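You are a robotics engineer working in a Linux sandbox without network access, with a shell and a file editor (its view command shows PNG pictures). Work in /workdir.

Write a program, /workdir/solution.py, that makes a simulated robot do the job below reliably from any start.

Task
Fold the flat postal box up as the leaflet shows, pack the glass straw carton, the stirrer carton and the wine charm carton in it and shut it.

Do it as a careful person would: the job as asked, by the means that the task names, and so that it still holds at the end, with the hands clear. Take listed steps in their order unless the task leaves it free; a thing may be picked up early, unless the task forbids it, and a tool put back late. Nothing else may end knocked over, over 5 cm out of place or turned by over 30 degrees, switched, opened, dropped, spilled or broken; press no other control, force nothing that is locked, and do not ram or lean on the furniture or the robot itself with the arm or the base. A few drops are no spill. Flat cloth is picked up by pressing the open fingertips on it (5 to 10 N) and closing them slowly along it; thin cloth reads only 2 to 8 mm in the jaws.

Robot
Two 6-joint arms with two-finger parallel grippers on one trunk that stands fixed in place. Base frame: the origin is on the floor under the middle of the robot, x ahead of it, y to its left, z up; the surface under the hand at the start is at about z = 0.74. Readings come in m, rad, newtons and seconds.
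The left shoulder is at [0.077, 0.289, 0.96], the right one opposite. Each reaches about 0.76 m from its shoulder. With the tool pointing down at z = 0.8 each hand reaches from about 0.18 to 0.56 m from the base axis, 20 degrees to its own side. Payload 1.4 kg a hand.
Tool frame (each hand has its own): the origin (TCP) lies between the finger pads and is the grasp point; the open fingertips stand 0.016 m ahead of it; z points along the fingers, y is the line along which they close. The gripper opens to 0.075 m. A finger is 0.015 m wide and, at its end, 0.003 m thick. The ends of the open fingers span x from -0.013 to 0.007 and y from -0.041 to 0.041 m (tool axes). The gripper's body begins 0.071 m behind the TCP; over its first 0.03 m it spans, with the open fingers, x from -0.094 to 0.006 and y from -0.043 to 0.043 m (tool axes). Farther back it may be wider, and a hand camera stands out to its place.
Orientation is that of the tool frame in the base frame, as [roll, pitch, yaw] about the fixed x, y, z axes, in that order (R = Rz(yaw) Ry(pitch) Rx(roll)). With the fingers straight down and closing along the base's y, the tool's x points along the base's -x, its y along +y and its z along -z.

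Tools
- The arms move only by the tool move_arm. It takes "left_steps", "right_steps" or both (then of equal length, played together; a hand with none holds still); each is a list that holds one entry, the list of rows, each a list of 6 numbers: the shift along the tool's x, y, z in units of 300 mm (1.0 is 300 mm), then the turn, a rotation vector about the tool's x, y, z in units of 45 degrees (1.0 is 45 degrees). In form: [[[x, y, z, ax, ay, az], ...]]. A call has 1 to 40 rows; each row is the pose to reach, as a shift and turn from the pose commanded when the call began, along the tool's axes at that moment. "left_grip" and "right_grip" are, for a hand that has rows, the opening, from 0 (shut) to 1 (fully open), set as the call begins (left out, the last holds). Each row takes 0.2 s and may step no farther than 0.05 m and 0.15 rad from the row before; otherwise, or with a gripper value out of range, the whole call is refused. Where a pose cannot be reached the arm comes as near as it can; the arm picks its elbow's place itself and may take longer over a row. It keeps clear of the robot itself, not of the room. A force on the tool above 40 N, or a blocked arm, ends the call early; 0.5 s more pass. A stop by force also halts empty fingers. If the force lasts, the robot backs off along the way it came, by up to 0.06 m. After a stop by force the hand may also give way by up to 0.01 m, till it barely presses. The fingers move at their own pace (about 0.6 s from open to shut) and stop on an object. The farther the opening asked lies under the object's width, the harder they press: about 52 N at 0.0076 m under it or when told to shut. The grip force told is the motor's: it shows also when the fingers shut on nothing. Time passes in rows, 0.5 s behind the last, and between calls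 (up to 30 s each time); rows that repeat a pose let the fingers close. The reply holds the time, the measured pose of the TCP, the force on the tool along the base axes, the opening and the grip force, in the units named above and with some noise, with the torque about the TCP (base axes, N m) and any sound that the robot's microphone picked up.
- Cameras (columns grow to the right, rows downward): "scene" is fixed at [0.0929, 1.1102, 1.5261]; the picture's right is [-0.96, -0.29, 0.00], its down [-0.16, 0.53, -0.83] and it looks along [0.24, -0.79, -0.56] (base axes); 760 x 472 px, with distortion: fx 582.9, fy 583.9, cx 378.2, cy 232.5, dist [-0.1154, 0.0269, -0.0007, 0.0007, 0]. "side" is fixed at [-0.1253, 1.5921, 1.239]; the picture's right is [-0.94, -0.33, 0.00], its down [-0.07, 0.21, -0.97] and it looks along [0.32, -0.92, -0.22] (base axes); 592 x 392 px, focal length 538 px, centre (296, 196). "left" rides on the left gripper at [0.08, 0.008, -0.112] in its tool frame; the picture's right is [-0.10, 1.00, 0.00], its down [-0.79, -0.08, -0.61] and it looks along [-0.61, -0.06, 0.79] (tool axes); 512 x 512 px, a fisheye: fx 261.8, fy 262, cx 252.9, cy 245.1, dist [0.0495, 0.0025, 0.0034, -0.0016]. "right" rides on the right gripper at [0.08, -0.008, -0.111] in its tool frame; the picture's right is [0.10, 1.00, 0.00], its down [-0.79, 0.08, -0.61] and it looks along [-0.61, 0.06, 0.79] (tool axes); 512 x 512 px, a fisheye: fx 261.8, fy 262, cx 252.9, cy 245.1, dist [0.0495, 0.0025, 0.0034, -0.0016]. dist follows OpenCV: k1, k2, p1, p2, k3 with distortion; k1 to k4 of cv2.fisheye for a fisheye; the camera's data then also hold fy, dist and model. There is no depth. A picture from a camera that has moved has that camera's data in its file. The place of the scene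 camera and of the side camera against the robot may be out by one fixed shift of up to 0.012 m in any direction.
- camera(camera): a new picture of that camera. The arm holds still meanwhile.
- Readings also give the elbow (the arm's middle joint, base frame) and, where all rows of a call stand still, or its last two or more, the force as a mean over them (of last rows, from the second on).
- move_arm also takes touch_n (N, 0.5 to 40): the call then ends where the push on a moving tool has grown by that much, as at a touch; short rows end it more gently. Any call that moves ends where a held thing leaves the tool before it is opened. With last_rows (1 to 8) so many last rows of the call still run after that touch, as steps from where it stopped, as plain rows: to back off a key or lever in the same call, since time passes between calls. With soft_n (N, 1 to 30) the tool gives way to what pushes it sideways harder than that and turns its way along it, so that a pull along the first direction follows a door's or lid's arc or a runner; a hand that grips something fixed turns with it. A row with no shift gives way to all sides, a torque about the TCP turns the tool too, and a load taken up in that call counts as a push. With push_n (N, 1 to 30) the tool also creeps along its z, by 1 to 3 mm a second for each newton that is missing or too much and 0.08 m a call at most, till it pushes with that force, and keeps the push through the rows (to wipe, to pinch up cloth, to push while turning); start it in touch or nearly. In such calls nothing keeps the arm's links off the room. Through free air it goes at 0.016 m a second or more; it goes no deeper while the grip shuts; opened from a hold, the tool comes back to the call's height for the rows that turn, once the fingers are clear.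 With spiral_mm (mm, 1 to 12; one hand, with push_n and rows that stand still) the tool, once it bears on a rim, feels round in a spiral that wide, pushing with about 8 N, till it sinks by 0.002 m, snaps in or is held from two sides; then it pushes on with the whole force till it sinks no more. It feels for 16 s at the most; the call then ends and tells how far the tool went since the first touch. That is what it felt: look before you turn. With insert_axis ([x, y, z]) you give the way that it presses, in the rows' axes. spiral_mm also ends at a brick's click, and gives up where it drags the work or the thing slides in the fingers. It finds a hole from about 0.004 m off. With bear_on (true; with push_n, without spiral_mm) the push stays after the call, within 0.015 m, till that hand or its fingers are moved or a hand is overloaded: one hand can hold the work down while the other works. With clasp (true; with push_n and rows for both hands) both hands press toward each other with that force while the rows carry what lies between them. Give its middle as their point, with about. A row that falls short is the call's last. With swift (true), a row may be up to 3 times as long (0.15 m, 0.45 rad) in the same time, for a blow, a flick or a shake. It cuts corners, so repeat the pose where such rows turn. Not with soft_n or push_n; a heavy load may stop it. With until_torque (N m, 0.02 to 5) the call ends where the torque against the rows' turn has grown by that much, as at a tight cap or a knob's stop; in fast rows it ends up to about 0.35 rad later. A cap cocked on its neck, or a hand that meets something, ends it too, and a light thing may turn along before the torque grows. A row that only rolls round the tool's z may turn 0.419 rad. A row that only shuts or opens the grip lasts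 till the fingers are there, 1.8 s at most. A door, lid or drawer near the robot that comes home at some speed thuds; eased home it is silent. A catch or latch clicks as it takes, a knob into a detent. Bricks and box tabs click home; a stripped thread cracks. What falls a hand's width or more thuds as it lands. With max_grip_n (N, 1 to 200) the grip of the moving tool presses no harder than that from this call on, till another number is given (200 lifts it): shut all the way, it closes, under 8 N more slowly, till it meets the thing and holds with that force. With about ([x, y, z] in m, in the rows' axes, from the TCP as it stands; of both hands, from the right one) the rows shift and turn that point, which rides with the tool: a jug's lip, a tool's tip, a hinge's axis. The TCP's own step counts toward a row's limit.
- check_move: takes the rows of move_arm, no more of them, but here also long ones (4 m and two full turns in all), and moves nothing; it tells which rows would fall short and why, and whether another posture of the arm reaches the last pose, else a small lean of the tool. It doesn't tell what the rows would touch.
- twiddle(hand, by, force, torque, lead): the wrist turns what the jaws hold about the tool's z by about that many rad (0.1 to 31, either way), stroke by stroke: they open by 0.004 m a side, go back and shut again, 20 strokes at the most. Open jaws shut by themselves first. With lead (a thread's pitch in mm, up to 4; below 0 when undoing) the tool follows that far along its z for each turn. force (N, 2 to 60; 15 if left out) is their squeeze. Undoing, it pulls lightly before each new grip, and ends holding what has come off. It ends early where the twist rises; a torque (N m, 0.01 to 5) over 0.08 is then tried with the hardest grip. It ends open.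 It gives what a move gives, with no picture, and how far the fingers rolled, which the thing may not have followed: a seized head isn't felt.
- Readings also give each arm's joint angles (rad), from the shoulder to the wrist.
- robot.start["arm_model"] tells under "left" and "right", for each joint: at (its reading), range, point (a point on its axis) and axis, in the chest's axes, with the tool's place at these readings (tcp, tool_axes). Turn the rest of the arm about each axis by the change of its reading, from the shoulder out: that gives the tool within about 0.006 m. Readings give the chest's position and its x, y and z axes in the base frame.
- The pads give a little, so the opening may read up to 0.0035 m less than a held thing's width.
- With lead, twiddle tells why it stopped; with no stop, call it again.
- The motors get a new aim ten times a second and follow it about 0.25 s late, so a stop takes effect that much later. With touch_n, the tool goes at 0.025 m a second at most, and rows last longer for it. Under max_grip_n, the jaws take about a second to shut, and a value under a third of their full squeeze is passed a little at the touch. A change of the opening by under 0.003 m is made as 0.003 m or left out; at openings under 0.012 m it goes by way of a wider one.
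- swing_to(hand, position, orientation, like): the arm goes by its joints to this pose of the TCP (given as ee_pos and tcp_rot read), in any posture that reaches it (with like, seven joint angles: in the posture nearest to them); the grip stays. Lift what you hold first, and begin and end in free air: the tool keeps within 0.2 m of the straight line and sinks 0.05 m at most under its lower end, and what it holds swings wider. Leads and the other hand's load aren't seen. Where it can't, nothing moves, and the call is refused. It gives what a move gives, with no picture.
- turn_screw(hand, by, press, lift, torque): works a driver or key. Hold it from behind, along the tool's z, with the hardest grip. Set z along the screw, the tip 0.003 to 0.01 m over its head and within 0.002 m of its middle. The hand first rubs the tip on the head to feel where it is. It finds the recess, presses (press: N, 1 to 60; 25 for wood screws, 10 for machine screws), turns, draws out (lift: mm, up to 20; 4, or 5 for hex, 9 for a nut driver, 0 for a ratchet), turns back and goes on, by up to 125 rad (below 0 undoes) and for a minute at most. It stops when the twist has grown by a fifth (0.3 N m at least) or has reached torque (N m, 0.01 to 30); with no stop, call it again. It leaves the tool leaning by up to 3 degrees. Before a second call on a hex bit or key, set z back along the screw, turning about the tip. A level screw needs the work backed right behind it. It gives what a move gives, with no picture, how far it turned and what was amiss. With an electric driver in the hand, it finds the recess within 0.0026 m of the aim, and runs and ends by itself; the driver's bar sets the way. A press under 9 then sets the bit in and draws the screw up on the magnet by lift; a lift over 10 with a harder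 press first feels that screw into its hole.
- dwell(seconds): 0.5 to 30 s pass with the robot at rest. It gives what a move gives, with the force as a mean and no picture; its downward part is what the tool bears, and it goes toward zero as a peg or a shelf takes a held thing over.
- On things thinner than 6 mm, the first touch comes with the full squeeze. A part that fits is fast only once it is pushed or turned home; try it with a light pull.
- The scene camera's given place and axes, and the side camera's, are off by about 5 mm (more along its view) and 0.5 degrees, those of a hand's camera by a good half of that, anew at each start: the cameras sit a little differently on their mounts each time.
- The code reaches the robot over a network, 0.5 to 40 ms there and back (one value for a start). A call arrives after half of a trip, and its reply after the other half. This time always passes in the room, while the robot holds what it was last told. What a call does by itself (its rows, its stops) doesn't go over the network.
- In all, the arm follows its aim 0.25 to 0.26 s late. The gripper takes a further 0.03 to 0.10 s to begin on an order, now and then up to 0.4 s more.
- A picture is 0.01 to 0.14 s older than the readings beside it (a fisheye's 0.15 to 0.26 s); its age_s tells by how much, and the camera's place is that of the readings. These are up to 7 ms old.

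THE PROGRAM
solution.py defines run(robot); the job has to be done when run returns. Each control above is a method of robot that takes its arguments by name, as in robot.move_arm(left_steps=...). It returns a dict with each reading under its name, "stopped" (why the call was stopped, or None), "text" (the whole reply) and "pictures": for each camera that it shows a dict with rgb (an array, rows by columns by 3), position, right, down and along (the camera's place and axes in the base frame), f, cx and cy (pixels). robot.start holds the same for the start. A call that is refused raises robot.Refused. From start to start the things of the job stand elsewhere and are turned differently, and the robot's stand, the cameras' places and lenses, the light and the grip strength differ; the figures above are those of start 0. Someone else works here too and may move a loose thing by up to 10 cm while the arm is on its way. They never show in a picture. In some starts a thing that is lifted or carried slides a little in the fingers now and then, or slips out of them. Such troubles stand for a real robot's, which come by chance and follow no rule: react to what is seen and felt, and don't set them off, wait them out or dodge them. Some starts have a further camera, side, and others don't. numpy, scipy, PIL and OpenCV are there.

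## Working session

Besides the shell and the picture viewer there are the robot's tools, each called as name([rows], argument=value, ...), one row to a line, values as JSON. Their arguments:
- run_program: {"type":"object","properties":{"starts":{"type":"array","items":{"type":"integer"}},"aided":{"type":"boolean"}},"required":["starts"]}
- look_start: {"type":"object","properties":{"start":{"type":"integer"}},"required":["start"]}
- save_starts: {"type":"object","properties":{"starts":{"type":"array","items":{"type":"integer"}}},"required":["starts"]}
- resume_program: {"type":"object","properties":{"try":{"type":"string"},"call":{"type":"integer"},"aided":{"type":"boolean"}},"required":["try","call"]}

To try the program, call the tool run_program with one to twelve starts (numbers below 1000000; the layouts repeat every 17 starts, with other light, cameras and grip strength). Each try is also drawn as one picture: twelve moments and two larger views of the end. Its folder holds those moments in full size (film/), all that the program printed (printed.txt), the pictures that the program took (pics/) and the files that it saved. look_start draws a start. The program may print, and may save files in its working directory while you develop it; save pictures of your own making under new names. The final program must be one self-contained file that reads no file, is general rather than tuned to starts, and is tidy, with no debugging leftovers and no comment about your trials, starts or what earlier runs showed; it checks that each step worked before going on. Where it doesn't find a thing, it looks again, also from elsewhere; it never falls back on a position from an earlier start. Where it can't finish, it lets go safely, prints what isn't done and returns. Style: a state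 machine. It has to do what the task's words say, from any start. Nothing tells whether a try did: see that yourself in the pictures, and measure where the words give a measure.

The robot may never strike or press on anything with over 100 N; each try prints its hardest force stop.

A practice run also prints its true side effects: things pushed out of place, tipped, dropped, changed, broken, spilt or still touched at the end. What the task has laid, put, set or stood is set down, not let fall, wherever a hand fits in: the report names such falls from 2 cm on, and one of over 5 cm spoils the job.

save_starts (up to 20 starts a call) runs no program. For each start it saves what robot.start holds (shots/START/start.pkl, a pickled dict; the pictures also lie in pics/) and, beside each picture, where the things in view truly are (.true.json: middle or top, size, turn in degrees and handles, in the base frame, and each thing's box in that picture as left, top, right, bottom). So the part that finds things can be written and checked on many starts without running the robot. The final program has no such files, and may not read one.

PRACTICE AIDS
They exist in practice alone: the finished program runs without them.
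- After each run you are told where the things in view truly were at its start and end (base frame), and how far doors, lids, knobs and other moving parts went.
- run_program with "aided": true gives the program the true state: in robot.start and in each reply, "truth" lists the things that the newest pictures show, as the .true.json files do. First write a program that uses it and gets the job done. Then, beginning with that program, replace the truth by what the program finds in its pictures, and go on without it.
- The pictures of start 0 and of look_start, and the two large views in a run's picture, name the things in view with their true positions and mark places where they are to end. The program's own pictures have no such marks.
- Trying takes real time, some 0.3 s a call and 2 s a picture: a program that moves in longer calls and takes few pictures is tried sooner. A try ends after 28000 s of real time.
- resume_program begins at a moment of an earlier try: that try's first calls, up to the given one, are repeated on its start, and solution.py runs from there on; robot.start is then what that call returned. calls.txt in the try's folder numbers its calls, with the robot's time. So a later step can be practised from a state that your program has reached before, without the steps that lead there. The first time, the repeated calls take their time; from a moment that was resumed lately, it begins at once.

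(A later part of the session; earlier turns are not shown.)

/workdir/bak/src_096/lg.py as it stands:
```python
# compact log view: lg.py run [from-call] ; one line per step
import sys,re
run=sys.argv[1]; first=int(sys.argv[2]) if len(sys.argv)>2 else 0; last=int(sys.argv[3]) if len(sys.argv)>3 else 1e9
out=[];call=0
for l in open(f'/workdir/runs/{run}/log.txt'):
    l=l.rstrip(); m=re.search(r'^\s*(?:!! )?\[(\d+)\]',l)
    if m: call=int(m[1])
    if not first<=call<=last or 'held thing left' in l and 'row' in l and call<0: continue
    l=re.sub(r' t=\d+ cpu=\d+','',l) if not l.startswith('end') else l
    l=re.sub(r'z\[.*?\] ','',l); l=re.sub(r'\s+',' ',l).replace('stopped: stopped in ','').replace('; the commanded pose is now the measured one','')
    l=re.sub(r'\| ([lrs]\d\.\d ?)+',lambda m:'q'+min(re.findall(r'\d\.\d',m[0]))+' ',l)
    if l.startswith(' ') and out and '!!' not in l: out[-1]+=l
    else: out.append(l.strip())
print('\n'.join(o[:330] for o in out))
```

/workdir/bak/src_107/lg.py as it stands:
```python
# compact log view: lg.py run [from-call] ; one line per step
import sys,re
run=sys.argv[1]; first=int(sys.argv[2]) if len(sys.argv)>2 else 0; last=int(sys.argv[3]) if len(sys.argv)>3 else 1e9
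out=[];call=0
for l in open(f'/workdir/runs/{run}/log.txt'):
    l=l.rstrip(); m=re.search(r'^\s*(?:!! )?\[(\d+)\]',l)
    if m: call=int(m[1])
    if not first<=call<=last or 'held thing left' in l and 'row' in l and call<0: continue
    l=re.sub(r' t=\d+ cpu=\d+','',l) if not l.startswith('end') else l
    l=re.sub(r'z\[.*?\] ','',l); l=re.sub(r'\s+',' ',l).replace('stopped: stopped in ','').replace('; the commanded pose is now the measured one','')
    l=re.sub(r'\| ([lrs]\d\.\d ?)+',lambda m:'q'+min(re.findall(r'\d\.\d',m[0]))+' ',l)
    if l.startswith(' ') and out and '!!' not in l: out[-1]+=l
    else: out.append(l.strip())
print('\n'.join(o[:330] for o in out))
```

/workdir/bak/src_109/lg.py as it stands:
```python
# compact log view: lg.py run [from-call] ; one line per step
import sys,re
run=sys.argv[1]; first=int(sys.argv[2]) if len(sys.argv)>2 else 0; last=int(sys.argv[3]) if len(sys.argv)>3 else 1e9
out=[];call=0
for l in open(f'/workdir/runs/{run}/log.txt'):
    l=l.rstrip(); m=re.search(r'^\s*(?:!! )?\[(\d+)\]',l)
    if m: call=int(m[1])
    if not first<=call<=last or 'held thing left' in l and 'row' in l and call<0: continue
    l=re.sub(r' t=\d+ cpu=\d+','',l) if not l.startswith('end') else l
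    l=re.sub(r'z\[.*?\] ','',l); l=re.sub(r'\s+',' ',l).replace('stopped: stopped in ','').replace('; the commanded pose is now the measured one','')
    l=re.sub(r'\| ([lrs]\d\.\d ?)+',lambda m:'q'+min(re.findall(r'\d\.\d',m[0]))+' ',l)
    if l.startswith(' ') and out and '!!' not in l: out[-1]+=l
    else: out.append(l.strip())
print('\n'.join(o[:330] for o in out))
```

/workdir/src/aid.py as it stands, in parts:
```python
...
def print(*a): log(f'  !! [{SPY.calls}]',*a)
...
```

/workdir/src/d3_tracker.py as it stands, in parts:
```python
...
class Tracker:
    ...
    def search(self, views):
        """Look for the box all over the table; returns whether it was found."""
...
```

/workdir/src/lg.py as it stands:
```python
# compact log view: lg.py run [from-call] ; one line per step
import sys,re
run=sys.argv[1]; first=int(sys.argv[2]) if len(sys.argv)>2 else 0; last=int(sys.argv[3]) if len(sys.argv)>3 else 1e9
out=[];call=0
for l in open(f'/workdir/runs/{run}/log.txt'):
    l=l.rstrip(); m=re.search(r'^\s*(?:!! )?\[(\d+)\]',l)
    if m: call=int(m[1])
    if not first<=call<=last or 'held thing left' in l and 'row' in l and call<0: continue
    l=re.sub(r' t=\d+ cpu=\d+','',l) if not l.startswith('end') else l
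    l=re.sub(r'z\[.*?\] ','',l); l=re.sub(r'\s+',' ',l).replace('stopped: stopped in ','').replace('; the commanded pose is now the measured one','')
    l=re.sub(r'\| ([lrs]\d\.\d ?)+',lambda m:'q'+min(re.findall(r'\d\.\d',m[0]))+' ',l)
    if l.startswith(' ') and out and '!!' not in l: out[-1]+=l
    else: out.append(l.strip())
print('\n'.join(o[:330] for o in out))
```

```bash
cd /workdir; cat > src/odd.py <<'E'
# odd.py run.. : only the unusual lines of the logs, and counts
import sys,re,glob,subprocess
for run in sys.argv[1:]:
  for d in sorted(glob.glob(f'/workdir/runs/{run}*')):
    name=d.split('/')[-1]
    L=subprocess.run(['python3','/workdir/src/lg.py',name],capture_output=True,text=True).stdout.splitlines()
    cnt=lambda s:sum(s in l for l in L)
    print('##',name,'lifts',*[cnt('lifting '+n) for n in('side_l','side_r','wing_l','wing_r')],'folds',cnt('] folding'),'ears',cnt('bending ear'),'slides',cnt('sliding'),'roll',cnt('rolling'),cnt('clamping'),cnt('seating the'),'back',cnt('raising'),'flap',cnt('bending flap'),'shut',cnt('] shutting'),'|',L[-1][:24],re.findall(r'(?:back|lid|flap|wing_.)=\d+',L[-1]))
    for l in L[1:]:
        if re.search(r'!!|not fit|search|slipped|False|does not show|reach|leant|Trace|Error',l): print('  ',l[:230])
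E
python3 src/odd.py 109; python3 src/lg.py 109_start22 100 260 | cut -c1-200
```

```text
## 109_start1 lifts 5 6 2 4 folds 4 ears 6 slides 5 roll 1 1 2 back 1 flap 1 shut 1 | end [1130] t=1955 cpu=69 ['back=88', 'wing_r=96', 'lid=93', 'flap=87', 'wing_l=99']
   !! [94] In state fold_sides: stopped in row 1 (left hand): the force on the tool passed its limit at 40 N (the readings are from after the stop).
   !! [303] In state fold_sides: stopped in row 1 (left hand): the force on the tool passed its limit at 40 N (the readings are from after the stop).
   [1063] packing the wine charm carton [1067] wine ch True err [-2. -1. 0.] -0 tilt 0 grip slid [3.8 0. 0. ] [0. 0. 0.] [1081] stirrer does not show
## 109_start20 lifts 3 3 2 2 folds 4 ears 5 slides 10 roll 1 0 1 back 1 flap 1 shut 1 | end [982] t=1749 cpu=76  ['back=88', 'wing_r=94', 'lid=93', 'flap=87', 'wing_l=101']
   [916] sliding the box [922] view 132 left does not fit [925] search True r1.0 r0.9 r1.2 r1.1 s0.5 l0.4 err -4 -7 -0.3 plan 1.5 r at [ 0.36 0.2 58.63] plan 1.2 r at [ 0.35 0.19 58.33] -> ^91 | side_r 90/90 q0.8 err -5 -5 -0.1 plan 
## 109_start22 lifts 3 3 2 2 folds 4 ears 5 slides 9 roll 1 0 1 back 1 flap 1 shut 1 | end [957] t=1704 cpu=70  ['back=88', 'lid=94', 'wing_l=102', 'wing_r=98', 'flap=86']
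   [166] sliding the box [182] view 30 left does not fit [185] search True l1.2 l0.9 s0.8 l0.3 r0.3 err 7 2 0.1 -> ^94 | side_l 92/92 | err 7 2 0.1 plan 2.0 l at [ 0.39 0.18 43.07] -> ^27 | side_r 8/10 q0.7 err 9 2 0.2
## 109_start29 lifts 3 3 2 2 folds 4 ears 5 slides 7 roll 1 0 1 back 1 flap 1 shut 1 | end [927] t=1678 cpu=69  ['back=88', 'wing_l=102', 'lid=93', 'flap=87', 'wing_r=100']
   [732] sliding the box -> ^91 | side_l 90/91 q0.5 err -2 2 -0.2 [756] view 106 left does not fit [759] search True r1.7 s0.9 r1.7 l0.3 err 1 4 0.1 plan 0.9 l at [ 0.41 0.17 81.21] -> ^86 ^6 | back 38/38 lid -0/-0 q0.6 err -1 3 0.7
   [880] shutting the lid [889] view 127 left does not fit [892] search True r1.1 r1.6 r1.7 r1.7 r1.7 r1.8 s0.4 err -1 3 -0.1 plan 1.5 r at [ 0.38 0.15 82.07] plan 1.2 r at [ 0.39 0.15 81.96] plan 1.5 l at [ 0.38 0.15 81.92] -> ^91 ^
[108] folding side_l
[108] sliding the box -> | q1.1 err 8 1 -0.1 plan 1.7 r at [ 0.45 0.19 116.8 ] -> ^160 ^-0 ^0 | side_l 92/94 ear_lf -36/-36 ear_lb -35/-36 q0.6 err 8 1 0.1
[166] lifting side_r
[166] sliding the box [182] view 30 left does not fit [185] search True l1.2 l0.9 s0.8 l0.3 r0.3 err 7 2 0.1 -> ^94 | side_l 92/92 | err 7 2 0.1 plan 2.0 l at [ 0.39 0.18 43.07] -> ^27 | side_r 8/10 q
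[207] lifting side_r plan 2.0 l at [ 0.39 0.18 43.05] -> ^37 | side_r 15/16 q0.6 err 8 2 0.2
[229] lifting side_r plan 2.0 l at [ 0.39 0.18 42.98] -> ^42 | side_r 18/20 q0.7 err 9 2 0.1
[252] folding side_r plan 1.8 r at [ 0.39 0.19 43.14] -> ^159 ^0 ^1 | side_r 90/92 ear_rf -38/-38 ear_rb -38/-38 q0.5 err 8 2 0.1
```

View /workdir/runs/109_start22/film.png

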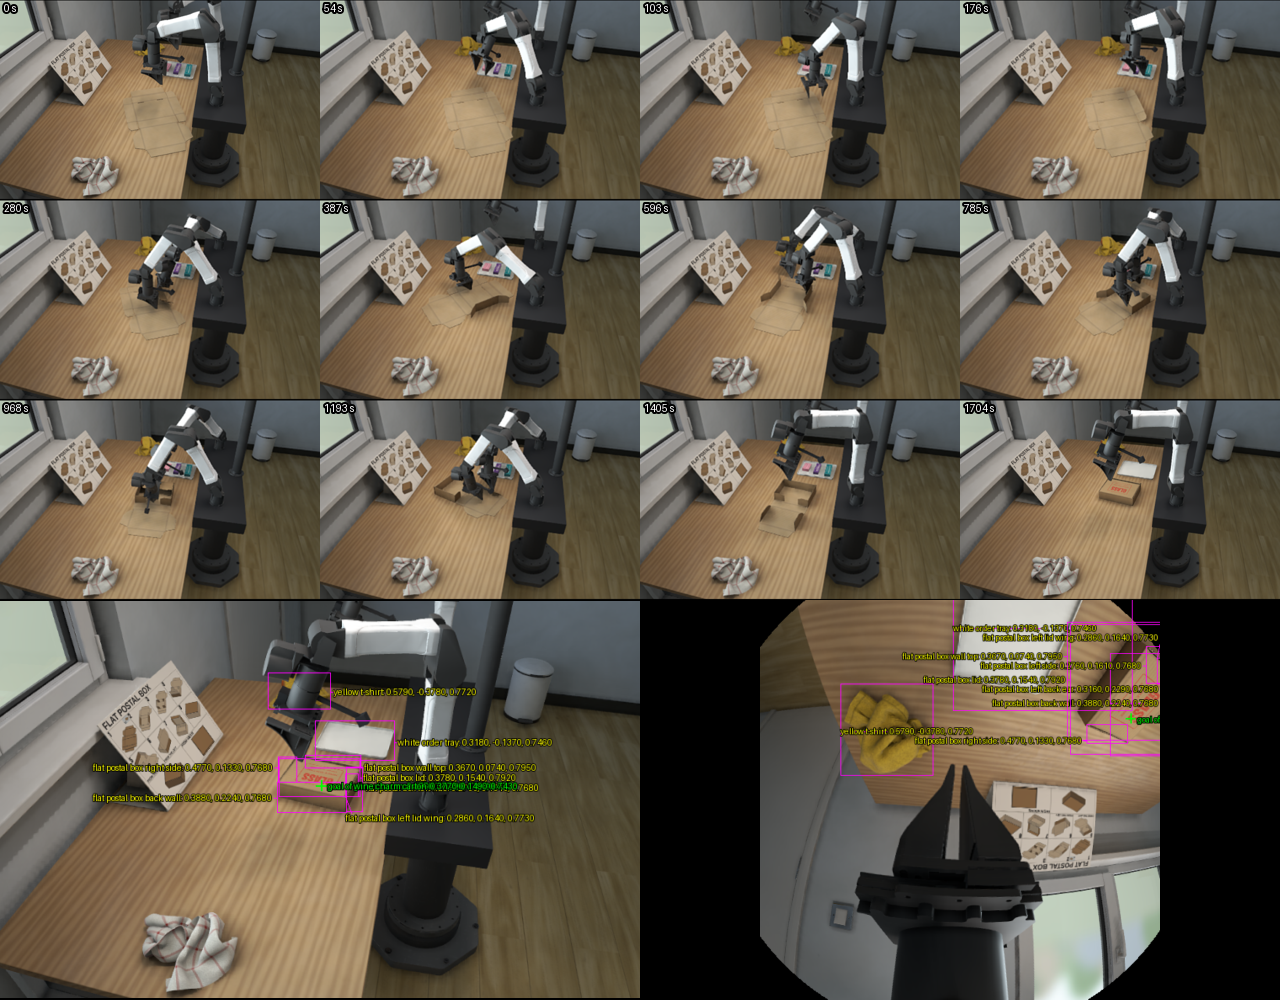

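run_program(starts=[19,24,27,31,32,33,34,30], aided=true)

```text
start 19: the program ran to its end; ended at 1688 s after 968 calls; force stops 0; side effects: none; picture: runs/110_start19/film.png
truly, at the start (base frame, m): flat postal box middle [0.449, 0.145, 0.741], turned -89.0 degrees; glass straw carton middle [0.455, -0.109, 0.753], turned 21.0 degrees; flat postal box inside top [0.45, 0.145, 0.743], turned -89.0 degrees; stirrer carton middle [0.478, -0.18, 0.753], turned 18.0 degrees; wine charm carton middle [0.501, -0.249, 0.754], turned 15.0 degrees; white order tray middle [0.478, -0.18, 0.746], turned 18.0 degrees; flat postal box inner wall middle [0.286, 0.143, 0.741], turned to -0.0 degrees (shut 90.0, open 0.0); flat postal box wall top middle [0.315, 0.144, 0.741], turned to -0.0 degrees (shut 90.0, open 0.0); flat postal box right front ear middle [0.347, 0.016, 0.741], turned to -0.0 degrees (shut 90.0, open 0.0); flat postal box front wall middle [0.345, 0.144, 0.741], turned to -0.0 degrees (shut 90.0, open 0.0); flat postal box right side middle [0.45, 0.017, 0.741], turned to 0.0 degrees (shut 90.0, open 0.0); flat postal box left front ear middle [0.345, 0.272, 0.741], turned to -0.0 degrees (shut 90.0, open 0.0); flat postal box right back ear middle [0.552, 0.018, 0.741], turned to 0.0 degrees (shut 90.0, open 0.0); flat postal box left side middle [0.447, 0.273, 0.741], turned to 0.0 degrees (shut 90.0, open 0.0); flat postal box back wall middle [0.552, 0.146, 0.741], turned to -0.0 degrees (shut 90.0, open 0.0); flat postal box right lid wing middle [0.654, 0.03, 0.741], turned to 0.0 degrees (shut 90.0, open 0.0)
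truly, at the end (base frame, m): flat postal box middle [0.399, 0.135, 0.741], turned -16.0 degrees; glass straw carton middle [0.399, 0.135, 0.752], turned 73.0 degrees; flat postal box inside top [0.4, 0.136, 0.743], turned -16.0 degrees; stirrer carton middle [0.443, 0.119, 0.752], turned 73.0 degrees; wine charm carton middle [0.344, 0.15, 0.753], turned 74.0 degrees; white order tray middle [0.478, -0.18, 0.746], turned 18.0 degrees; flat postal box left back ear middle [0.35, 0.224, 0.768], turned to 92.5 degrees (shut 90.0, open 0.0); flat postal box back wall middle [0.421, 0.209, 0.768], turned to 88.0 degrees (shut 90.0, open 0.0); flat postal box lid middle [0.401, 0.141, 0.791], turned to 94.4 degrees (shut 90.0, open 0.0); flat postal box left lid wing middle [0.31, 0.165, 0.771], turned to 98.9 degrees (shut 90.0, open 0.0); flat postal box right back ear middle [0.488, 0.183, 0.767], turned to 92.9 degrees (shut 90.0, open 0.0); flat postal box left side middle [0.302, 0.163, 0.768], turned to 89.8 degrees (shut 90.0, open 0.0); flat postal box wall top middle [0.379, 0.064, 0.795], turned to 86.7 degrees (shut 90.0, open 0.0); flat postal box right front ear middle [0.448, 0.044, 0.767], turned to 89.6 degrees (shut 90.0, open 0.0); flat postal box front wall middle [0.378, 0.061, 0.768], turned to 89.5 degrees (shut 90.0, open 0.0); flat postal box inner wall middle [0.38, 0.068, 0.769], turned to 92.6 degrees (shut 90.0, open 0.0)
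truly, parts that move: flat postal box inner wall turns from 90 (shut) to 0 (open) degrees: -0 at the start, -0 to 109.4 on the way, 92.6 at the end; flat postal box wall top turns from 90 (shut) to 0 (open) degrees: -0 at the start, -0.3 to 98 on the way, 86.7 at the end; flat postal box right front ear turns from 90 (shut) to 0 (open) degrees: -0 at the start, -75.2 to 158.7 on the way, 89.6 at the end; flat postal box front wall turns from 90 (shut) to 0 (open) degrees: -0 at the start, -1.7 to 90.6 on the way, 89.5 at the end; flat postal box right side turns from 90 (shut) to 0 (open) degrees: 0 at the start, 0 to 159.9 on the way, 91.1 at the end; flat postal box left front ear turns from 90 (shut) to 0 (open) degrees: -0 at the start, -37.8 to 160.6 on the way, 89.6 at the end; flat postal box right back ear turns from 90 (shut) to 0 (open) degrees: 0 at the start, -75.1 to 161.2 on the way, 92.9 at the end; flat postal box left side turns from 90 (shut) to 0 (open) degrees: 0 at the start, 0 to 150.6 on the way, 89.8 at the end

start 24: the program ran to its end; ended at 2152 s after 1202 calls; force stops 0; side effects: none; picture: runs/110_start24/film.png
truly, at the start (base frame, m): flat postal box middle [0.462, 0.085, 0.741], turned -64.0 degrees; glass straw carton middle [0.49, -0.207, 0.753], turned 54.0 degrees; flat postal box inside top [0.463, 0.086, 0.743], turned -64.0 degrees; stirrer carton middle [0.548, -0.254, 0.753], turned 51.0 degrees; wine charm carton middle [0.605, -0.3, 0.754], turned 48.0 degrees; flat postal box left front ear middle [0.314, 0.155, 0.741], turned to -0.0 degrees (shut 90.0, open 0.0); flat postal box wall top middle [0.342, 0.027, 0.741], turned to -0.0 degrees (shut 90.0, open 0.0); flat postal box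 front wall middle [0.369, 0.04, 0.741], turned to -0.0 degrees (shut 90.0, open 0.0); flat postal box inner wall middle [0.316, 0.014, 0.741], turned to -0.0 degrees (shut 90.0, open 0.0); flat postal box left side middle [0.406, 0.2, 0.741], turned to 0.0 degrees (shut 90.0, open 0.0); flat postal box right front ear middle [0.425, -0.075, 0.741], turned to -0.0 degrees (shut 90.0, open 0.0); white order tray middle [0.548, -0.254, 0.746], turned 51.0 degrees; flat postal box right side middle [0.518, -0.03, 0.741], turned to 0.0 degrees (shut 90.0, open 0.0); flat postal box left back ear middle [0.498, 0.245, 0.741], turned to 0.0 degrees (shut 90.0, open 0.0); flat postal box back wall middle [0.555, 0.13, 0.741], turned to -0.0 degrees (shut 90.0, open 0.0); flat postal box right back ear middle [0.61, 0.014, 0.741], turned to 0.0 degrees (shut 90.0, open 0.0)
truly, at the end (base frame, m): flat postal box middle [0.376, 0.152, 0.741], turned -8.0 degrees; glass straw carton middle [0.374, 0.157, 0.752], turned 82.0 degrees; flat postal box inside top [0.376, 0.154, 0.743], turned -8.0 degrees; stirrer carton middle [0.421, 0.148, 0.752], turned 81.0 degrees; wine charm carton middle [0.32, 0.165, 0.753], turned 82.0 degrees; flat postal box left back ear middle [0.314, 0.234, 0.768], turned to 91.8 degrees (shut 90.0, open 0.0); flat postal box back wall middle [0.386, 0.229, 0.768], turned to 88.0 degrees (shut 90.0, open 0.0); flat postal box right back ear middle [0.456, 0.214, 0.768], turned to 92.3 degrees (shut 90.0, open 0.0); flat postal box lid middle [0.377, 0.159, 0.792], turned to 94.4 degrees (shut 90.0, open 0.0); white order tray middle [0.548, -0.254, 0.746], turned 51.0 degrees; flat postal box left lid wing middle [0.284, 0.169, 0.771], turned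 to 99.8 degrees (shut 90.0, open 0.0); flat postal box left side middle [0.275, 0.166, 0.768], turned to 89.8 degrees (shut 90.0, open 0.0); flat postal box right lid wing middle [0.469, 0.144, 0.771], turned to 99.8 degrees (shut 90.0, open 0.0); flat postal box wall top middle [0.366, 0.08, 0.795], turned to 87.7 degrees (shut 90.0, open 0.0); flat postal box right side middle [0.476, 0.139, 0.768], turned to 90.9 degrees (shut 90.0, open 0.0); flat postal box front wall middle [0.366, 0.076, 0.768], turned to 89.5 degrees (shut 90.0, open 0.0)
truly, parts that move: flat postal box left front ear turns from 90 (shut) to 0 (open) degrees: -0 at the start, -72.8 to 160.7 on the way, 89.6 at the end; flat postal box wall top turns from 90 (shut) to 0 (open) degrees: -0 at the start, -0.3 to 98.9 on the way, 87.7 at the end; flat postal box front wall turns from 90 (shut) to 0 (open) degrees: -0 at the start, -3 to 90.6 on the way, 89.5 at the end; flat postal box inner wall turns from 90 (shut) to 0 (open) degrees: -0 at the start, -0.1 to 107.4 on the way, 91.5 at the end; flat postal box left side turns from 90 (shut) to 0 (open) degrees: 0 at the start, 0 to 159.4 on the way, 89.8 at the end; flat postal box right front ear turns from 90 (shut) to 0 (open) degrees: -0 at the start, -72.5 to 160.4 on the way, 89.6 at the end; flat postal box right side turns from 90 (shut) to 0 (open) degrees: 0 at the start, 0 to 160.3 on the way, 90.9 at the end; flat postal box left back ear turns from 90 (shut) to 0 (open) degrees: 0 at the start, -72.8 to 160.5 on the way, 91.8 at the end

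start 27: the program ran to its end; ended at 1458 s after 788 calls; force stops 0; side effects: none; picture: runs/110_start27/film.png
truly, at the start (base frame, m): flat postal box middle [0.483, 0.18, 0.741], turned -27.0 degrees; glass straw carton middle [0.515, -0.295, 0.753], turned -166.0 degrees; flat postal box inside top [0.484, 0.182, 0.743], turned -27.0 degrees; stirrer carton middle [0.501, -0.221, 0.753], turned -169.0 degrees; wine charm carton middle [0.487, -0.149, 0.754], turned -172.0 degrees; flat postal box left front ear middle [0.322, 0.149, 0.741], turned to -0.0 degrees (shut 90.0, open 0.0); flat postal box left side middle [0.369, 0.24, 0.741], turned to 0.0 degrees (shut 90.0, open 0.0); flat postal box front wall middle [0.435, 0.089, 0.741], turned to -0.0 degrees (shut 90.0, open 0.0); flat postal box wall top middle [0.421, 0.062, 0.741], turned to -0.0 degrees (shut 90.0, open 0.0); flat postal box inner wall middle [0.408, 0.036, 0.741], turned to 0.0 degrees (shut 90.0, open 0.0); flat postal box left back ear middle [0.417, 0.33, 0.741], turned to 0.0 degrees (shut 90.0, open 0.0); flat postal box back wall middle [0.53, 0.272, 0.741], turned to -0.0 degrees (shut 90.0, open 0.0); flat postal box right front ear middle [0.549, 0.03, 0.741], turned to -0.0 degrees (shut 90.0, open 0.0); flat postal box right side middle [0.597, 0.121, 0.741], turned to 0.0 degrees (shut 90.0, open 0.0); flat postal box left lid wing middle [0.473, 0.416, 0.741], turned to 0.0 degrees (shut 90.0, open 0.0); flat postal box right back ear middle [0.644, 0.212, 0.741], turned to 0.0 degrees (shut 90.0, open 0.0)
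truly, at the end (base frame, m): flat postal box middle [0.011, 0.26, 0.087], turned 168.0 degrees; glass straw carton middle [0.515, -0.295, 0.753], turned -166.0 degrees; stirrer carton middle [0.501, -0.221, 0.753], turned -169.0 degrees; wine charm carton middle [0.487, -0.149, 0.754], turned -172.0 degrees; white order tray middle [0.501, -0.221, 0.746], turned -169.0 degrees
truly, parts that move: flat postal box left front ear turns from 90 (shut) to 0 (open) degrees: -0 at the start, -51.5 to 160.6 on the way, 89.6 at the end; flat postal box left side turns from 90 (shut) to 0 (open) degrees: 0 at the start, 0 to 154.2 on the way, 91.2 at the end; flat postal box front wall turns from 90 (shut) to 0 (open) degrees: -0 at the start, -1.9 to 90.6 on the way, 89.5 at the end; flat postal box wall top turns from 90 (shut) to 0 (open) degrees: -0 at the start, -0.3 to 98.6 on the way, 87.5 at the end; flat postal box inner wall turns from 90 (shut) to 0 (open) degrees: 0 at the start, 0 to 109.5 on the way, 91.7 at the end; flat postal box left back ear turns from 90 (shut) to 0 (open) degrees: 0 at the start, -51.8 to 161 on the way, 94.6 at the end; flat postal box back wall turns from 90 (shut) to 0 (open) degrees: -0 at the start, -1.7 to 0.5 on the way, -0.1 at the end; flat postal box right front ear turns from 90 (shut) to 0 (open) degrees: -0 at the start, -75.9 to 160.8 on the way, 89.6 at the end

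start 31: the program ran to its end; ended at 2043 s after 1173 calls; force stops 0; side effects: none; picture: runs/110_start31/film.png
truly, at the start (base frame, m): flat postal box middle [0.471, 0.21, 0.741], turned -38.0 degrees; glass straw carton middle [0.414, -0.098, 0.753], turned -66.0 degrees; flat postal box inside top [0.472, 0.212, 0.743], turned -38.0 degrees; stirrer carton middle [0.343, -0.125, 0.753], turned -69.0 degrees; wine charm carton middle [0.275, -0.15, 0.754], turned -72.0 degrees; flat postal box left front ear middle [0.307, 0.208, 0.741], turned to -0.0 degrees (shut 90.0, open 0.0); flat postal box left side middle [0.37, 0.289, 0.741], turned to 0.0 degrees (shut 90.0, open 0.0); flat postal box front wall middle [0.408, 0.129, 0.741], turned to -0.0 degrees (shut 90.0, open 0.0); flat postal box wall top middle [0.39, 0.105, 0.741], turned to -0.0 degrees (shut 90.0, open 0.0); white order tray middle [0.343, -0.125, 0.746], turned -69.0 degrees; flat postal box inner wall middle [0.372, 0.082, 0.741], turned to 0.0 degrees (shut 90.0, open 0.0); flat postal box left back ear middle [0.433, 0.37, 0.741], turned to 0.0 degrees (shut 90.0, open 0.0); flat postal box back wall middle [0.535, 0.292, 0.741], turned to -0.0 degrees (shut 90.0, open 0.0); flat postal box right front ear middle [0.509, 0.051, 0.741], turned to -0.0 degrees (shut 90.0, open 0.0); flat postal box right side middle [0.572, 0.132, 0.741], turned to 0.0 degrees (shut 90.0, open 0.0); flat postal box left lid wing middle [0.504, 0.444, 0.741], turned to 0.0 degrees (shut 90.0, open 0.0)
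truly, at the end (base frame, m): flat postal box middle [0.39, 0.149, 0.741], turned -8.0 degrees; glass straw carton middle [0.388, 0.156, 0.752], turned -98.0 degrees; flat postal box inside top [0.391, 0.15, 0.743], turned -8.0 degrees; stirrer carton middle [0.436, 0.141, 0.752], turned -99.0 degrees; wine charm carton middle [0.339, 0.177, 0.753], turned -98.0 degrees; white order tray middle [0.342, -0.124, 0.746], turned -70.0 degrees; flat postal box left back ear middle [0.329, 0.23, 0.768], turned to 92.4 degrees (shut 90.0, open 0.0); flat postal box back wall middle [0.402, 0.225, 0.768], turned to 88.0 degrees (shut 90.0, open 0.0); flat postal box lid middle [0.391, 0.155, 0.792], turned to 94.0 degrees (shut 90.0, open 0.0); flat postal box right back ear middle [0.472, 0.209, 0.768], turned to 92.5 degrees (shut 90.0, open 0.0); flat postal box left lid wing middle [0.298, 0.167, 0.772], turned to 99.8 degrees (shut 90.0, open 0.0); flat postal box left side middle [0.29, 0.164, 0.768], turned to 89.8 degrees (shut 90.0, open 0.0); flat postal box right lid wing middle [0.485, 0.139, 0.772], turned to 94.1 degrees (shut 90.0, open 0.0); yellow t-shirt middle [0.58, -0.428, 0.772], its own corners (two of the hem, then the upper outer ends) [[0.575, -0.349, 0.741], [0.583, -0.421, 0.741], [0.481, -0.477, 0.741], [0.656, -0.373, 0.741]], the middle of its top edge [0.557, -0.512, 0.745], 20% lying open; flat postal box wall top middle [0.379, 0.076, 0.794], turned to 92.4 degrees (shut 90.0, open 0.0); flat postal box right side middle [0.49, 0.134, 0.768], turned to 90.7 degrees (shut 90.0, open 0.0)
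truly, parts that move: flat postal box left front ear turns from 90 (shut) to 0 (open) degrees: -0 at the start, -56.7 to 159.8 on the way, 89.6 at the end; flat postal box left side turns from 90 (shut) to 0 (open) degrees: 0 at the start, 0 to 155.8 on the way, 89.8 at the end; flat postal box front wall turns from 90 (shut) to 0 (open) degrees: -0 at the start, -1.4 to 90.6 on the way, 89.5 at the end; flat postal box wall top turns from 90 (shut) to 0 (open) degrees: -0 at the start, -0.3 to 98.7 on the way, 92.4 at the end; flat postal box inner wall turns from 90 (shut) to 0 (open) degrees: 0 at the start, -0.1 to 98.8 on the way, 86.8 at the end; flat postal box left back ear turns from 90 (shut) to 0 (open) degrees: 0 at the start, -57 to 161.4 on the way, 92.4 at the end; flat postal box back wall turns from 90 (shut) to 0 (open) degrees: -0 at the start, -3 to 90.6 on the way, 88 at the end; flat postal box right front ear turns from 90 (shut) to 0 (open) degrees: -0 at the start, -71.8 to 160.9 on the way, 89.6 at the end

start 32: the program ran to its end; ended at 2051 s after 1189 calls; force stops 1, the hardest at 40 N; side effects: none; picture: runs/110_start32/film.png
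truly, at the start (base frame, m): flat postal box middle [0.403, 0.165, 0.741], turned -97.0 degrees; glass straw carton middle [0.551, -0.222, 0.753], turned -145.0 degrees; flat postal box inside top [0.404, 0.165, 0.743], turned -97.0 degrees; stirrer carton middle [0.511, -0.159, 0.753], turned -148.0 degrees; wine charm carton middle [0.472, -0.097, 0.754], turned -151.0 degrees; flat postal box right front ear middle [0.285, 0.051, 0.741], turned to -0.0 degrees (shut 90.0, open 0.0); flat postal box front wall middle [0.3, 0.178, 0.741], turned to -0.0 degrees (shut 90.0, open 0.0); flat postal box right side middle [0.386, 0.038, 0.741], turned to 0.0 degrees (shut 90.0, open 0.0); flat postal box wall top middle [0.271, 0.182, 0.741], turned to -0.0 degrees (shut 90.0, open 0.0); flat postal box inner wall middle [0.242, 0.186, 0.741], turned to -0.0 degrees (shut 90.0, open 0.0); white order tray middle [0.511, -0.159, 0.746], turned -148.0 degrees; flat postal box right back ear middle [0.488, 0.025, 0.741], turned to 0.0 degrees (shut 90.0, open 0.0); flat postal box back wall middle [0.505, 0.151, 0.741], turned to -0.0 degrees (shut 90.0, open 0.0); flat postal box left front ear middle [0.318, 0.305, 0.741], turned to -0.0 degrees (shut 90.0, open 0.0); flat postal box left side middle [0.419, 0.292, 0.741], turned to 0.0 degrees (shut 90.0, open 0.0); flat postal box left back ear middle [0.521, 0.279, 0.741], turned to 0.0 degrees (shut 90.0, open 0.0)
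truly, at the end (base frame, m): flat postal box middle [0.384, 0.144, 0.741], turned -8.0 degrees; glass straw carton middle [0.382, 0.146, 0.752], turned -101.0 degrees; flat postal box inside top [0.385, 0.146, 0.743], turned -8.0 degrees; stirrer carton middle [0.429, 0.135, 0.752], turned -100.0 degrees; wine charm carton middle [0.327, 0.155, 0.753], turned -98.0 degrees; flat postal box left back ear middle [0.323, 0.226, 0.768], turned to 92.0 degrees (shut 90.0, open 0.0); flat postal box back wall middle [0.395, 0.221, 0.768], turned to 87.9 degrees (shut 90.0, open 0.0); white order tray middle [0.511, -0.158, 0.746], turned -148.0 degrees; flat postal box lid middle [0.385, 0.151, 0.793], turned to 93.2 degrees (shut 90.0, open 0.0); flat postal box right back ear middle [0.466, 0.205, 0.767], turned to 92.5 degrees (shut 90.0, open 0.0); flat postal box left lid wing middle [0.292, 0.162, 0.773], turned to 99.4 degrees (shut 90.0, open 0.0); flat postal box left side middle [0.284, 0.159, 0.768], turned to 89.8 degrees (shut 90.0, open 0.0); flat postal box right lid wing middle [0.478, 0.135, 0.773], turned to 97.9 degrees (shut 90.0, open 0.0); flat postal box wall top middle [0.374, 0.071, 0.795], turned to 86.6 degrees (shut 90.0, open 0.0); flat postal box right side middle [0.484, 0.13, 0.768], turned to 91.0 degrees (shut 90.0, open 0.0); flat postal box front wall middle [0.373, 0.068, 0.768], turned to 89.5 degrees (shut 90.0, open 0.0)
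truly, parts that move: flat postal box right front ear turns from 90 (shut) to 0 (open) degrees: -0 at the start, -76.5 to 158.6 on the way, 89.6 at the end; flat postal box front wall turns from 90 (shut) to 0 (open) degrees: -0 at the start, -2.7 to 90.6 on the way, 89.5 at the end; flat postal box right side turns from 90 (shut) to 0 (open) degrees: 0 at the start, 0 to 160.4 on the way, 91 at the end; flat postal box wall top turns from 90 (shut) to 0 (open) degrees: -0 at the start, -0.2 to 98.8 on the way, 86.6 at the end; flat postal box inner wall turns from 90 (shut) to 0 (open) degrees: -0 at the start, -0 to 114.5 on the way, 92.6 at the end; flat postal box right back ear turns from 90 (shut) to 0 (open) degrees: 0 at the start, -76.5 to 161.6 on the way, 92.5 at the end; flat postal box back wall turns from 90 (shut) to 0 (open) degrees: -0 at the start, -1.1 to 90.6 on the way, 87.9 at the end; flat postal box left front ear turns from 90 (shut) to 0 (open) degrees: -0 at the start, -73.1 to 161 on the way, 89.6 at the end

start 33: the program ran to its end; ended at 1544 s after 873 calls; force stops 0; side effects: none; picture: runs/110_start33/film.png
truly, at the start (base frame, m): flat postal box middle [0.409, 0.247, 0.741], turned -79.0 degrees; glass straw carton middle [0.516, -0.158, 0.753], turned -167.0 degrees; flat postal box inside top [0.411, 0.248, 0.743], turned -79.0 degrees; stirrer carton middle [0.503, -0.085, 0.753], turned -170.0 degrees; wine charm carton middle [0.49, -0.013, 0.754], turned -173.0 degrees; flat postal box front wall middle [0.308, 0.228, 0.741], turned to -0.0 degrees (shut 90.0, open 0.0); flat postal box wall top middle [0.278, 0.222, 0.741], turned to -0.0 degrees (shut 90.0, open 0.0); flat postal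 box inner wall middle [0.249, 0.216, 0.741], turned to 0.0 degrees (shut 90.0, open 0.0); flat postal box right front ear middle [0.333, 0.102, 0.741], turned to -0.0 degrees (shut 90.0, open 0.0); flat postal box left front ear middle [0.284, 0.353, 0.741], turned to -0.0 degrees (shut 90.0, open 0.0); flat postal box right side middle [0.433, 0.122, 0.741], turned to 0.0 degrees (shut 90.0, open 0.0); flat postal box left side middle [0.385, 0.373, 0.741], turned to 0.0 degrees (shut 90.0, open 0.0); flat postal box back wall middle [0.51, 0.267, 0.741], turned to -0.0 degrees (shut 90.0, open 0.0); flat postal box right back ear middle [0.534, 0.141, 0.741], turned to 0.0 degrees (shut 90.0, open 0.0); yellow t-shirt middle [0.579, -0.328, 0.772], its own corners (two of the hem, then the upper outer ends) [[0.575, -0.249, 0.741], [0.583, -0.321, 0.741], [0.481, -0.377, 0.741], [0.656, -0.273, 0.741]], the middle of its top edge [0.557, -0.412, 0.745], 20% lying open; flat postal box left back ear middle [0.485, 0.393, 0.741], turned to 0.0 degrees (shut 90.0, open 0.0)
truly, at the end (base frame, m): flat postal box middle [0.383, 0.151, 0.741], turned -9.0 degrees; glass straw carton middle [0.38, 0.152, 0.752], turned -100.0 degrees; flat postal box inside top [0.383, 0.152, 0.743], turned -9.0 degrees; stirrer carton middle [0.429, 0.144, 0.752], turned -100.0 degrees; wine charm carton middle [0.326, 0.167, 0.753], turned 81.0 degrees; flat postal box left back ear middle [0.323, 0.233, 0.768], turned to 92.3 degrees (shut 90.0, open 0.0); flat postal box back wall middle [0.395, 0.227, 0.768], turned to 87.8 degrees (shut 90.0, open 0.0); flat postal box lid middle [0.384, 0.158, 0.795], turned to 92.1 degrees (shut 90.0, open 0.0); flat postal box right back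 ear middle [0.465, 0.21, 0.768], turned to 92.8 degrees (shut 90.0, open 0.0); yellow t-shirt middle [0.579, -0.328, 0.772], its own corners (two of the hem, then the upper outer ends) [[0.575, -0.249, 0.741], [0.583, -0.321, 0.741], [0.481, -0.377, 0.741], [0.656, -0.273, 0.741]], the middle of its top edge [0.557, -0.412, 0.745], 20% lying open; flat postal box left lid wing middle [0.292, 0.169, 0.775], turned to 101.0 degrees (shut 90.0, open 0.0); white order tray middle [0.503, -0.084, 0.746], turned -170.0 degrees; flat postal box left side middle [0.283, 0.167, 0.768], turned to 89.8 degrees (shut 90.0, open 0.0); flat postal box right lid wing middle [0.476, 0.139, 0.775], turned to 99.2 degrees (shut 90.0, open 0.0); flat postal box right side middle [0.483, 0.135, 0.768], turned to 90.9 degrees (shut 90.0, open 0.0); flat postal box wall top middle [0.371, 0.078, 0.795], turned to 86.9 degrees (shut 90.0, open 0.0)
truly, parts that move: flat postal box front wall turns from 90 (shut) to 0 (open) degrees: -0 at the start, -2.7 to 90.6 on the way, 89.5 at the end; flat postal box wall top turns from 90 (shut) to 0 (open) degrees: -0 at the start, -0.3 to 98.8 on the way, 86.9 at the end; flat postal box inner wall turns from 90 (shut) to 0 (open) degrees: 0 at the start, 0 to 108.9 on the way, 92.3 at the end; flat postal box right front ear turns from 90 (shut) to 0 (open) degrees: -0 at the start, -74.2 to 158.4 on the way, 89.6 at the end; flat postal box left front ear turns from 90 (shut) to 0 (open) degrees: -0 at the start, -60.9 to 161 on the way, 89.6 at the end; flat postal box right side turns from 90 (shut) to 0 (open) degrees: 0 at the start, 0 to 159.7 on the way, 90.9 at the end; flat postal box left side turns from 90 (shut) to 0 (open) degrees: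 0 at the start, 0 to 157.1 on the way, 89.8 at the end; flat postal box back wall turns from 90 (shut) to 0 (open) degrees: -0 at the start, -1.6 to 90.6 on the way, 87.8 at the end

start 34: the program ran to its end; ended at 1785 s after 996 calls; force stops 0; side effects: none; picture: runs/110_start34/film.png
truly, at the start (base frame, m): flat postal box middle [0.393, 0.166, 0.741], turned -92.0 degrees; glass straw carton middle [0.25, -0.158, 0.753], turned 71.0 degrees; flat postal box inside top [0.395, 0.166, 0.743], turned -92.0 degrees; stirrer carton middle [0.319, -0.185, 0.753], turned 68.0 degrees; wine charm carton middle [0.387, -0.213, 0.754], turned 65.0 degrees; white order tray middle [0.319, -0.185, 0.746], turned 68.0 degrees; flat postal box front wall middle [0.29, 0.169, 0.741], turned to -0.0 degrees (shut 90.0, open 0.0); flat postal box right front ear middle [0.287, 0.041, 0.741], turned to -0.0 degrees (shut 90.0, open 0.0); flat postal box wall top middle [0.26, 0.17, 0.741], turned to -0.0 degrees (shut 90.0, open 0.0); flat postal box inner wall middle [0.231, 0.171, 0.741], turned to 0.0 degrees (shut 90.0, open 0.0); flat postal box right side middle [0.39, 0.038, 0.741], turned to 0.0 degrees (shut 90.0, open 0.0); flat postal box left front ear middle [0.295, 0.297, 0.741], turned to -0.0 degrees (shut 90.0, open 0.0); flat postal box left side middle [0.397, 0.294, 0.741], turned to 0.0 degrees (shut 90.0, open 0.0); flat postal box back wall middle [0.497, 0.162, 0.741], turned to -0.0 degrees (shut 90.0, open 0.0); flat postal box right back ear middle [0.492, 0.035, 0.741], turned to 0.0 degrees (shut 90.0, open 0.0); flat postal box left back ear middle [0.5, 0.29, 0.741], turned to 0.0 degrees (shut 90.0, open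 0.0)
truly, at the end (base frame, m): flat postal box middle [0.356, 0.141, 0.741], turned -10.0 degrees; glass straw carton middle [0.356, 0.145, 0.752], turned 79.0 degrees; flat postal box inside top [0.357, 0.142, 0.743], turned -10.0 degrees; stirrer carton middle [0.4, 0.131, 0.752], turned 78.0 degrees; wine charm carton middle [0.301, 0.148, 0.753], turned 81.0 degrees; white order tray middle [0.319, -0.185, 0.746], turned 68.0 degrees; flat postal box back wall middle [0.369, 0.217, 0.768], turned to 87.9 degrees (shut 90.0, open 0.0); flat postal box left back ear middle [0.297, 0.224, 0.768], turned to 92.1 degrees (shut 90.0, open 0.0); flat postal box right back ear middle [0.439, 0.199, 0.768], turned to 92.5 degrees (shut 90.0, open 0.0); flat postal box lid middle [0.357, 0.147, 0.794], turned to 92.6 degrees (shut 90.0, open 0.0); flat postal box left lid wing middle [0.264, 0.16, 0.774], turned to 98.9 degrees (shut 90.0, open 0.0); flat postal box left side middle [0.256, 0.158, 0.768], turned to 89.9 degrees (shut 90.0, open 0.0); flat postal box right lid wing middle [0.451, 0.128, 0.774], turned to 95.2 degrees (shut 90.0, open 0.0); flat postal box wall top middle [0.344, 0.068, 0.795], turned to 90.3 degrees (shut 90.0, open 0.0); flat postal box right side middle [0.456, 0.123, 0.768], turned to 90.9 degrees (shut 90.0, open 0.0); flat postal box right front ear middle [0.415, 0.056, 0.768], turned to 89.6 degrees (shut 90.0, open 0.0)
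truly, parts that move: flat postal box front wall turns from 90 (shut) to 0 (open) degrees: -0 at the start, -4.2 to 90.6 on the way, 89.5 at the end; flat postal box right front ear turns from 90 (shut) to 0 (open) degrees: -0 at the start, -75.3 to 160.5 on the way, 89.6 at the end; flat postal box wall top turns from 90 (shut) to 0 (open) degrees: -0 at the start, -0.3 to 98.7 on the way, 90.3 at the end; flat postal box inner wall turns from 90 (shut) to 0 (open) degrees: 0 at the start, 0 to 109.9 on the way, 88.9 at the end; flat postal box right side turns from 90 (shut) to 0 (open) degrees: 0 at the start, 0 to 160.2 on the way, 90.9 at the end; flat postal box left front ear turns from 90 (shut) to 0 (open) degrees: -0 at the start, -64.3 to 160.8 on the way, 89.6 at the end; flat postal box left side turns from 90 (shut) to 0 (open) degrees: 0 at the start, 0 to 156.6 on the way, 89.9 at the end; flat postal box back wall turns from 90 (shut) to 0 (open) degrees: -0 at the start, -1.5 to 90.6 on the way, 87.9 at the end

start 30: the program did not end by itself; ended at 91 s after 40 calls; force stops 0; side effects: none; picture: runs/110_start30/film.png
truly, at the start (base frame, m): flat postal box middle [0.418, 0.089, 0.741], turned -91.0 degrees; glass straw carton middle [0.461, -0.272, 0.753], turned -100.0 degrees; flat postal box inside top [0.42, 0.089, 0.743], turned -91.0 degrees; stirrer carton middle [0.388, -0.255, 0.753], turned -103.0 degrees; wine charm carton middle [0.317, -0.239, 0.754], turned -106.0 degrees; white order tray middle [0.388, -0.255, 0.746], turned -103.0 degrees; flat postal box inner wall middle [0.256, 0.093, 0.741], turned to 0.0 degrees (shut 90.0, open 0.0); flat postal box wall top middle [0.285, 0.092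, 0.741], turned to -0.0 degrees (shut 90.0, open 0.0); flat postal box front wall middle [0.315, 0.091, 0.741], turned to -0.0 degrees (shut 90.0, open 0.0); flat postal box right front ear middle [0.313, -0.037, 0.741], turned to -0.0 degrees (shut 90.0, open 0.0); flat postal box left front ear middle [0.318, 0.219, 0.741], turned to -0.0 degrees (shut 90.0, open 0.0); flat postal box right side middle [0.416, -0.039, 0.741], turned to 0.0 degrees (shut 90.0, open 0.0); flat postal box left side middle [0.421, 0.217, 0.741], turned to 0.0 degrees (shut 90.0, open 0.0); flat postal box right back ear middle [0.518, -0.041, 0.741], turned to 0.0 degrees (shut 90.0, open 0.0); flat postal box back wall middle [0.522, 0.087, 0.741], turned to -0.0 degrees (shut 90.0, open 0.0); flat postal box left back ear middle [0.524, 0.215, 0.741], turned to 0.0 degrees (shut 90.0, open 0.0)
truly, at the end (base frame, m): flat postal box middle [0.418, 0.089, 0.741], turned -91.0 degrees; glass straw carton middle [0.461, -0.272, 0.753], turned -100.0 degrees; flat postal box inside top [0.42, 0.089, 0.743], turned -91.0 degrees; stirrer carton middle [0.388, -0.255, 0.753], turned -103.0 degrees; wine charm carton middle [0.317, -0.239, 0.754], turned -106.0 degrees; white order tray middle [0.388, -0.255, 0.746], turned -103.0 degrees; flat postal box left front ear middle [0.318, 0.219, 0.741], turned to -0.0 degrees (shut 90.0, open 0.0); flat postal box left side middle [0.421, 0.217, 0.741], turned to 0.0 degrees (shut 90.0, open 0.0); flat postal box right side middle [0.416, -0.039, 0.741], turned to 0.0 degrees (shut 90.0, open 0.0); flat postal box right front ear middle [0.313, -0.037, 0.741], turned to -0.0 degrees (shut 90.0, open 0.0); flat postal box right back ear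 middle [0.518, -0.041, 0.741], turned to 0.0 degrees (shut 90.0, open 0.0); flat postal box left back ear middle [0.524, 0.215, 0.741], turned to 0.0 degrees (shut 90.0, open 0.0); duster middle [0.532, 0.645, 0.76], its own corners [[0.591, 0.668, 0.741], [0.651, 0.613, 0.764], [0.456, 0.598, 0.741], [0.532, 0.745, 0.741]], 23% lying open; yellow t-shirt middle [0.579, -0.478, 0.772], its own corners (two of the hem, then the upper outer ends) [[0.575, -0.399, 0.741], [0.583, -0.471, 0.741], [0.481, -0.527, 0.741], [0.656, -0.423, 0.741]], the middle of its top edge [0.557, -0.562, 0.745], 20% lying open; flat postal box front wall middle [0.315, 0.091, 0.741], turned to -0.0 degrees (shut 90.0, open 0.0); flat postal box wall top middle [0.285, 0.092, 0.741], turned to -0.0 degrees (shut 90.0, open 0.0)
truly, parts that move: flat postal box inner wall turns from 90 (shut) to 0 (open) degrees: 0 at the start, 0 to 0 on the way, 0 at the end; flat postal box wall top turns from 90 (shut) to 0 (open) degrees: -0 at the start, -0 to -0 on the way, -0 at the end; flat postal box front wall turns from 90 (shut) to 0 (open) degrees: -0 at the start, -0 to -0 on the way, -0 at the end; flat postal box right front ear turns from 90 (shut) to 0 (open) degrees: -0 at the start, -0 to -0 on the way, -0 at the end; flat postal box left front ear turns from 90 (shut) to 0 (open) degrees: -0 at the start, -0 to -0 on the way, -0 at the end; flat postal box right side turns from 90 (shut) to 0 (open) degrees: 0 at the start, 0 to 0 on the way, 0 at the end; flat postal box left side turns from 90 (shut) to 0 (open) degrees: 0 at the start, 0 to 0 on the way, 0 at the end; flat postal box right back ear turns from 90 (shut) to 0 (open) degrees: 0 at the start, 0 to 0 on the way, 0 at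 the end
```

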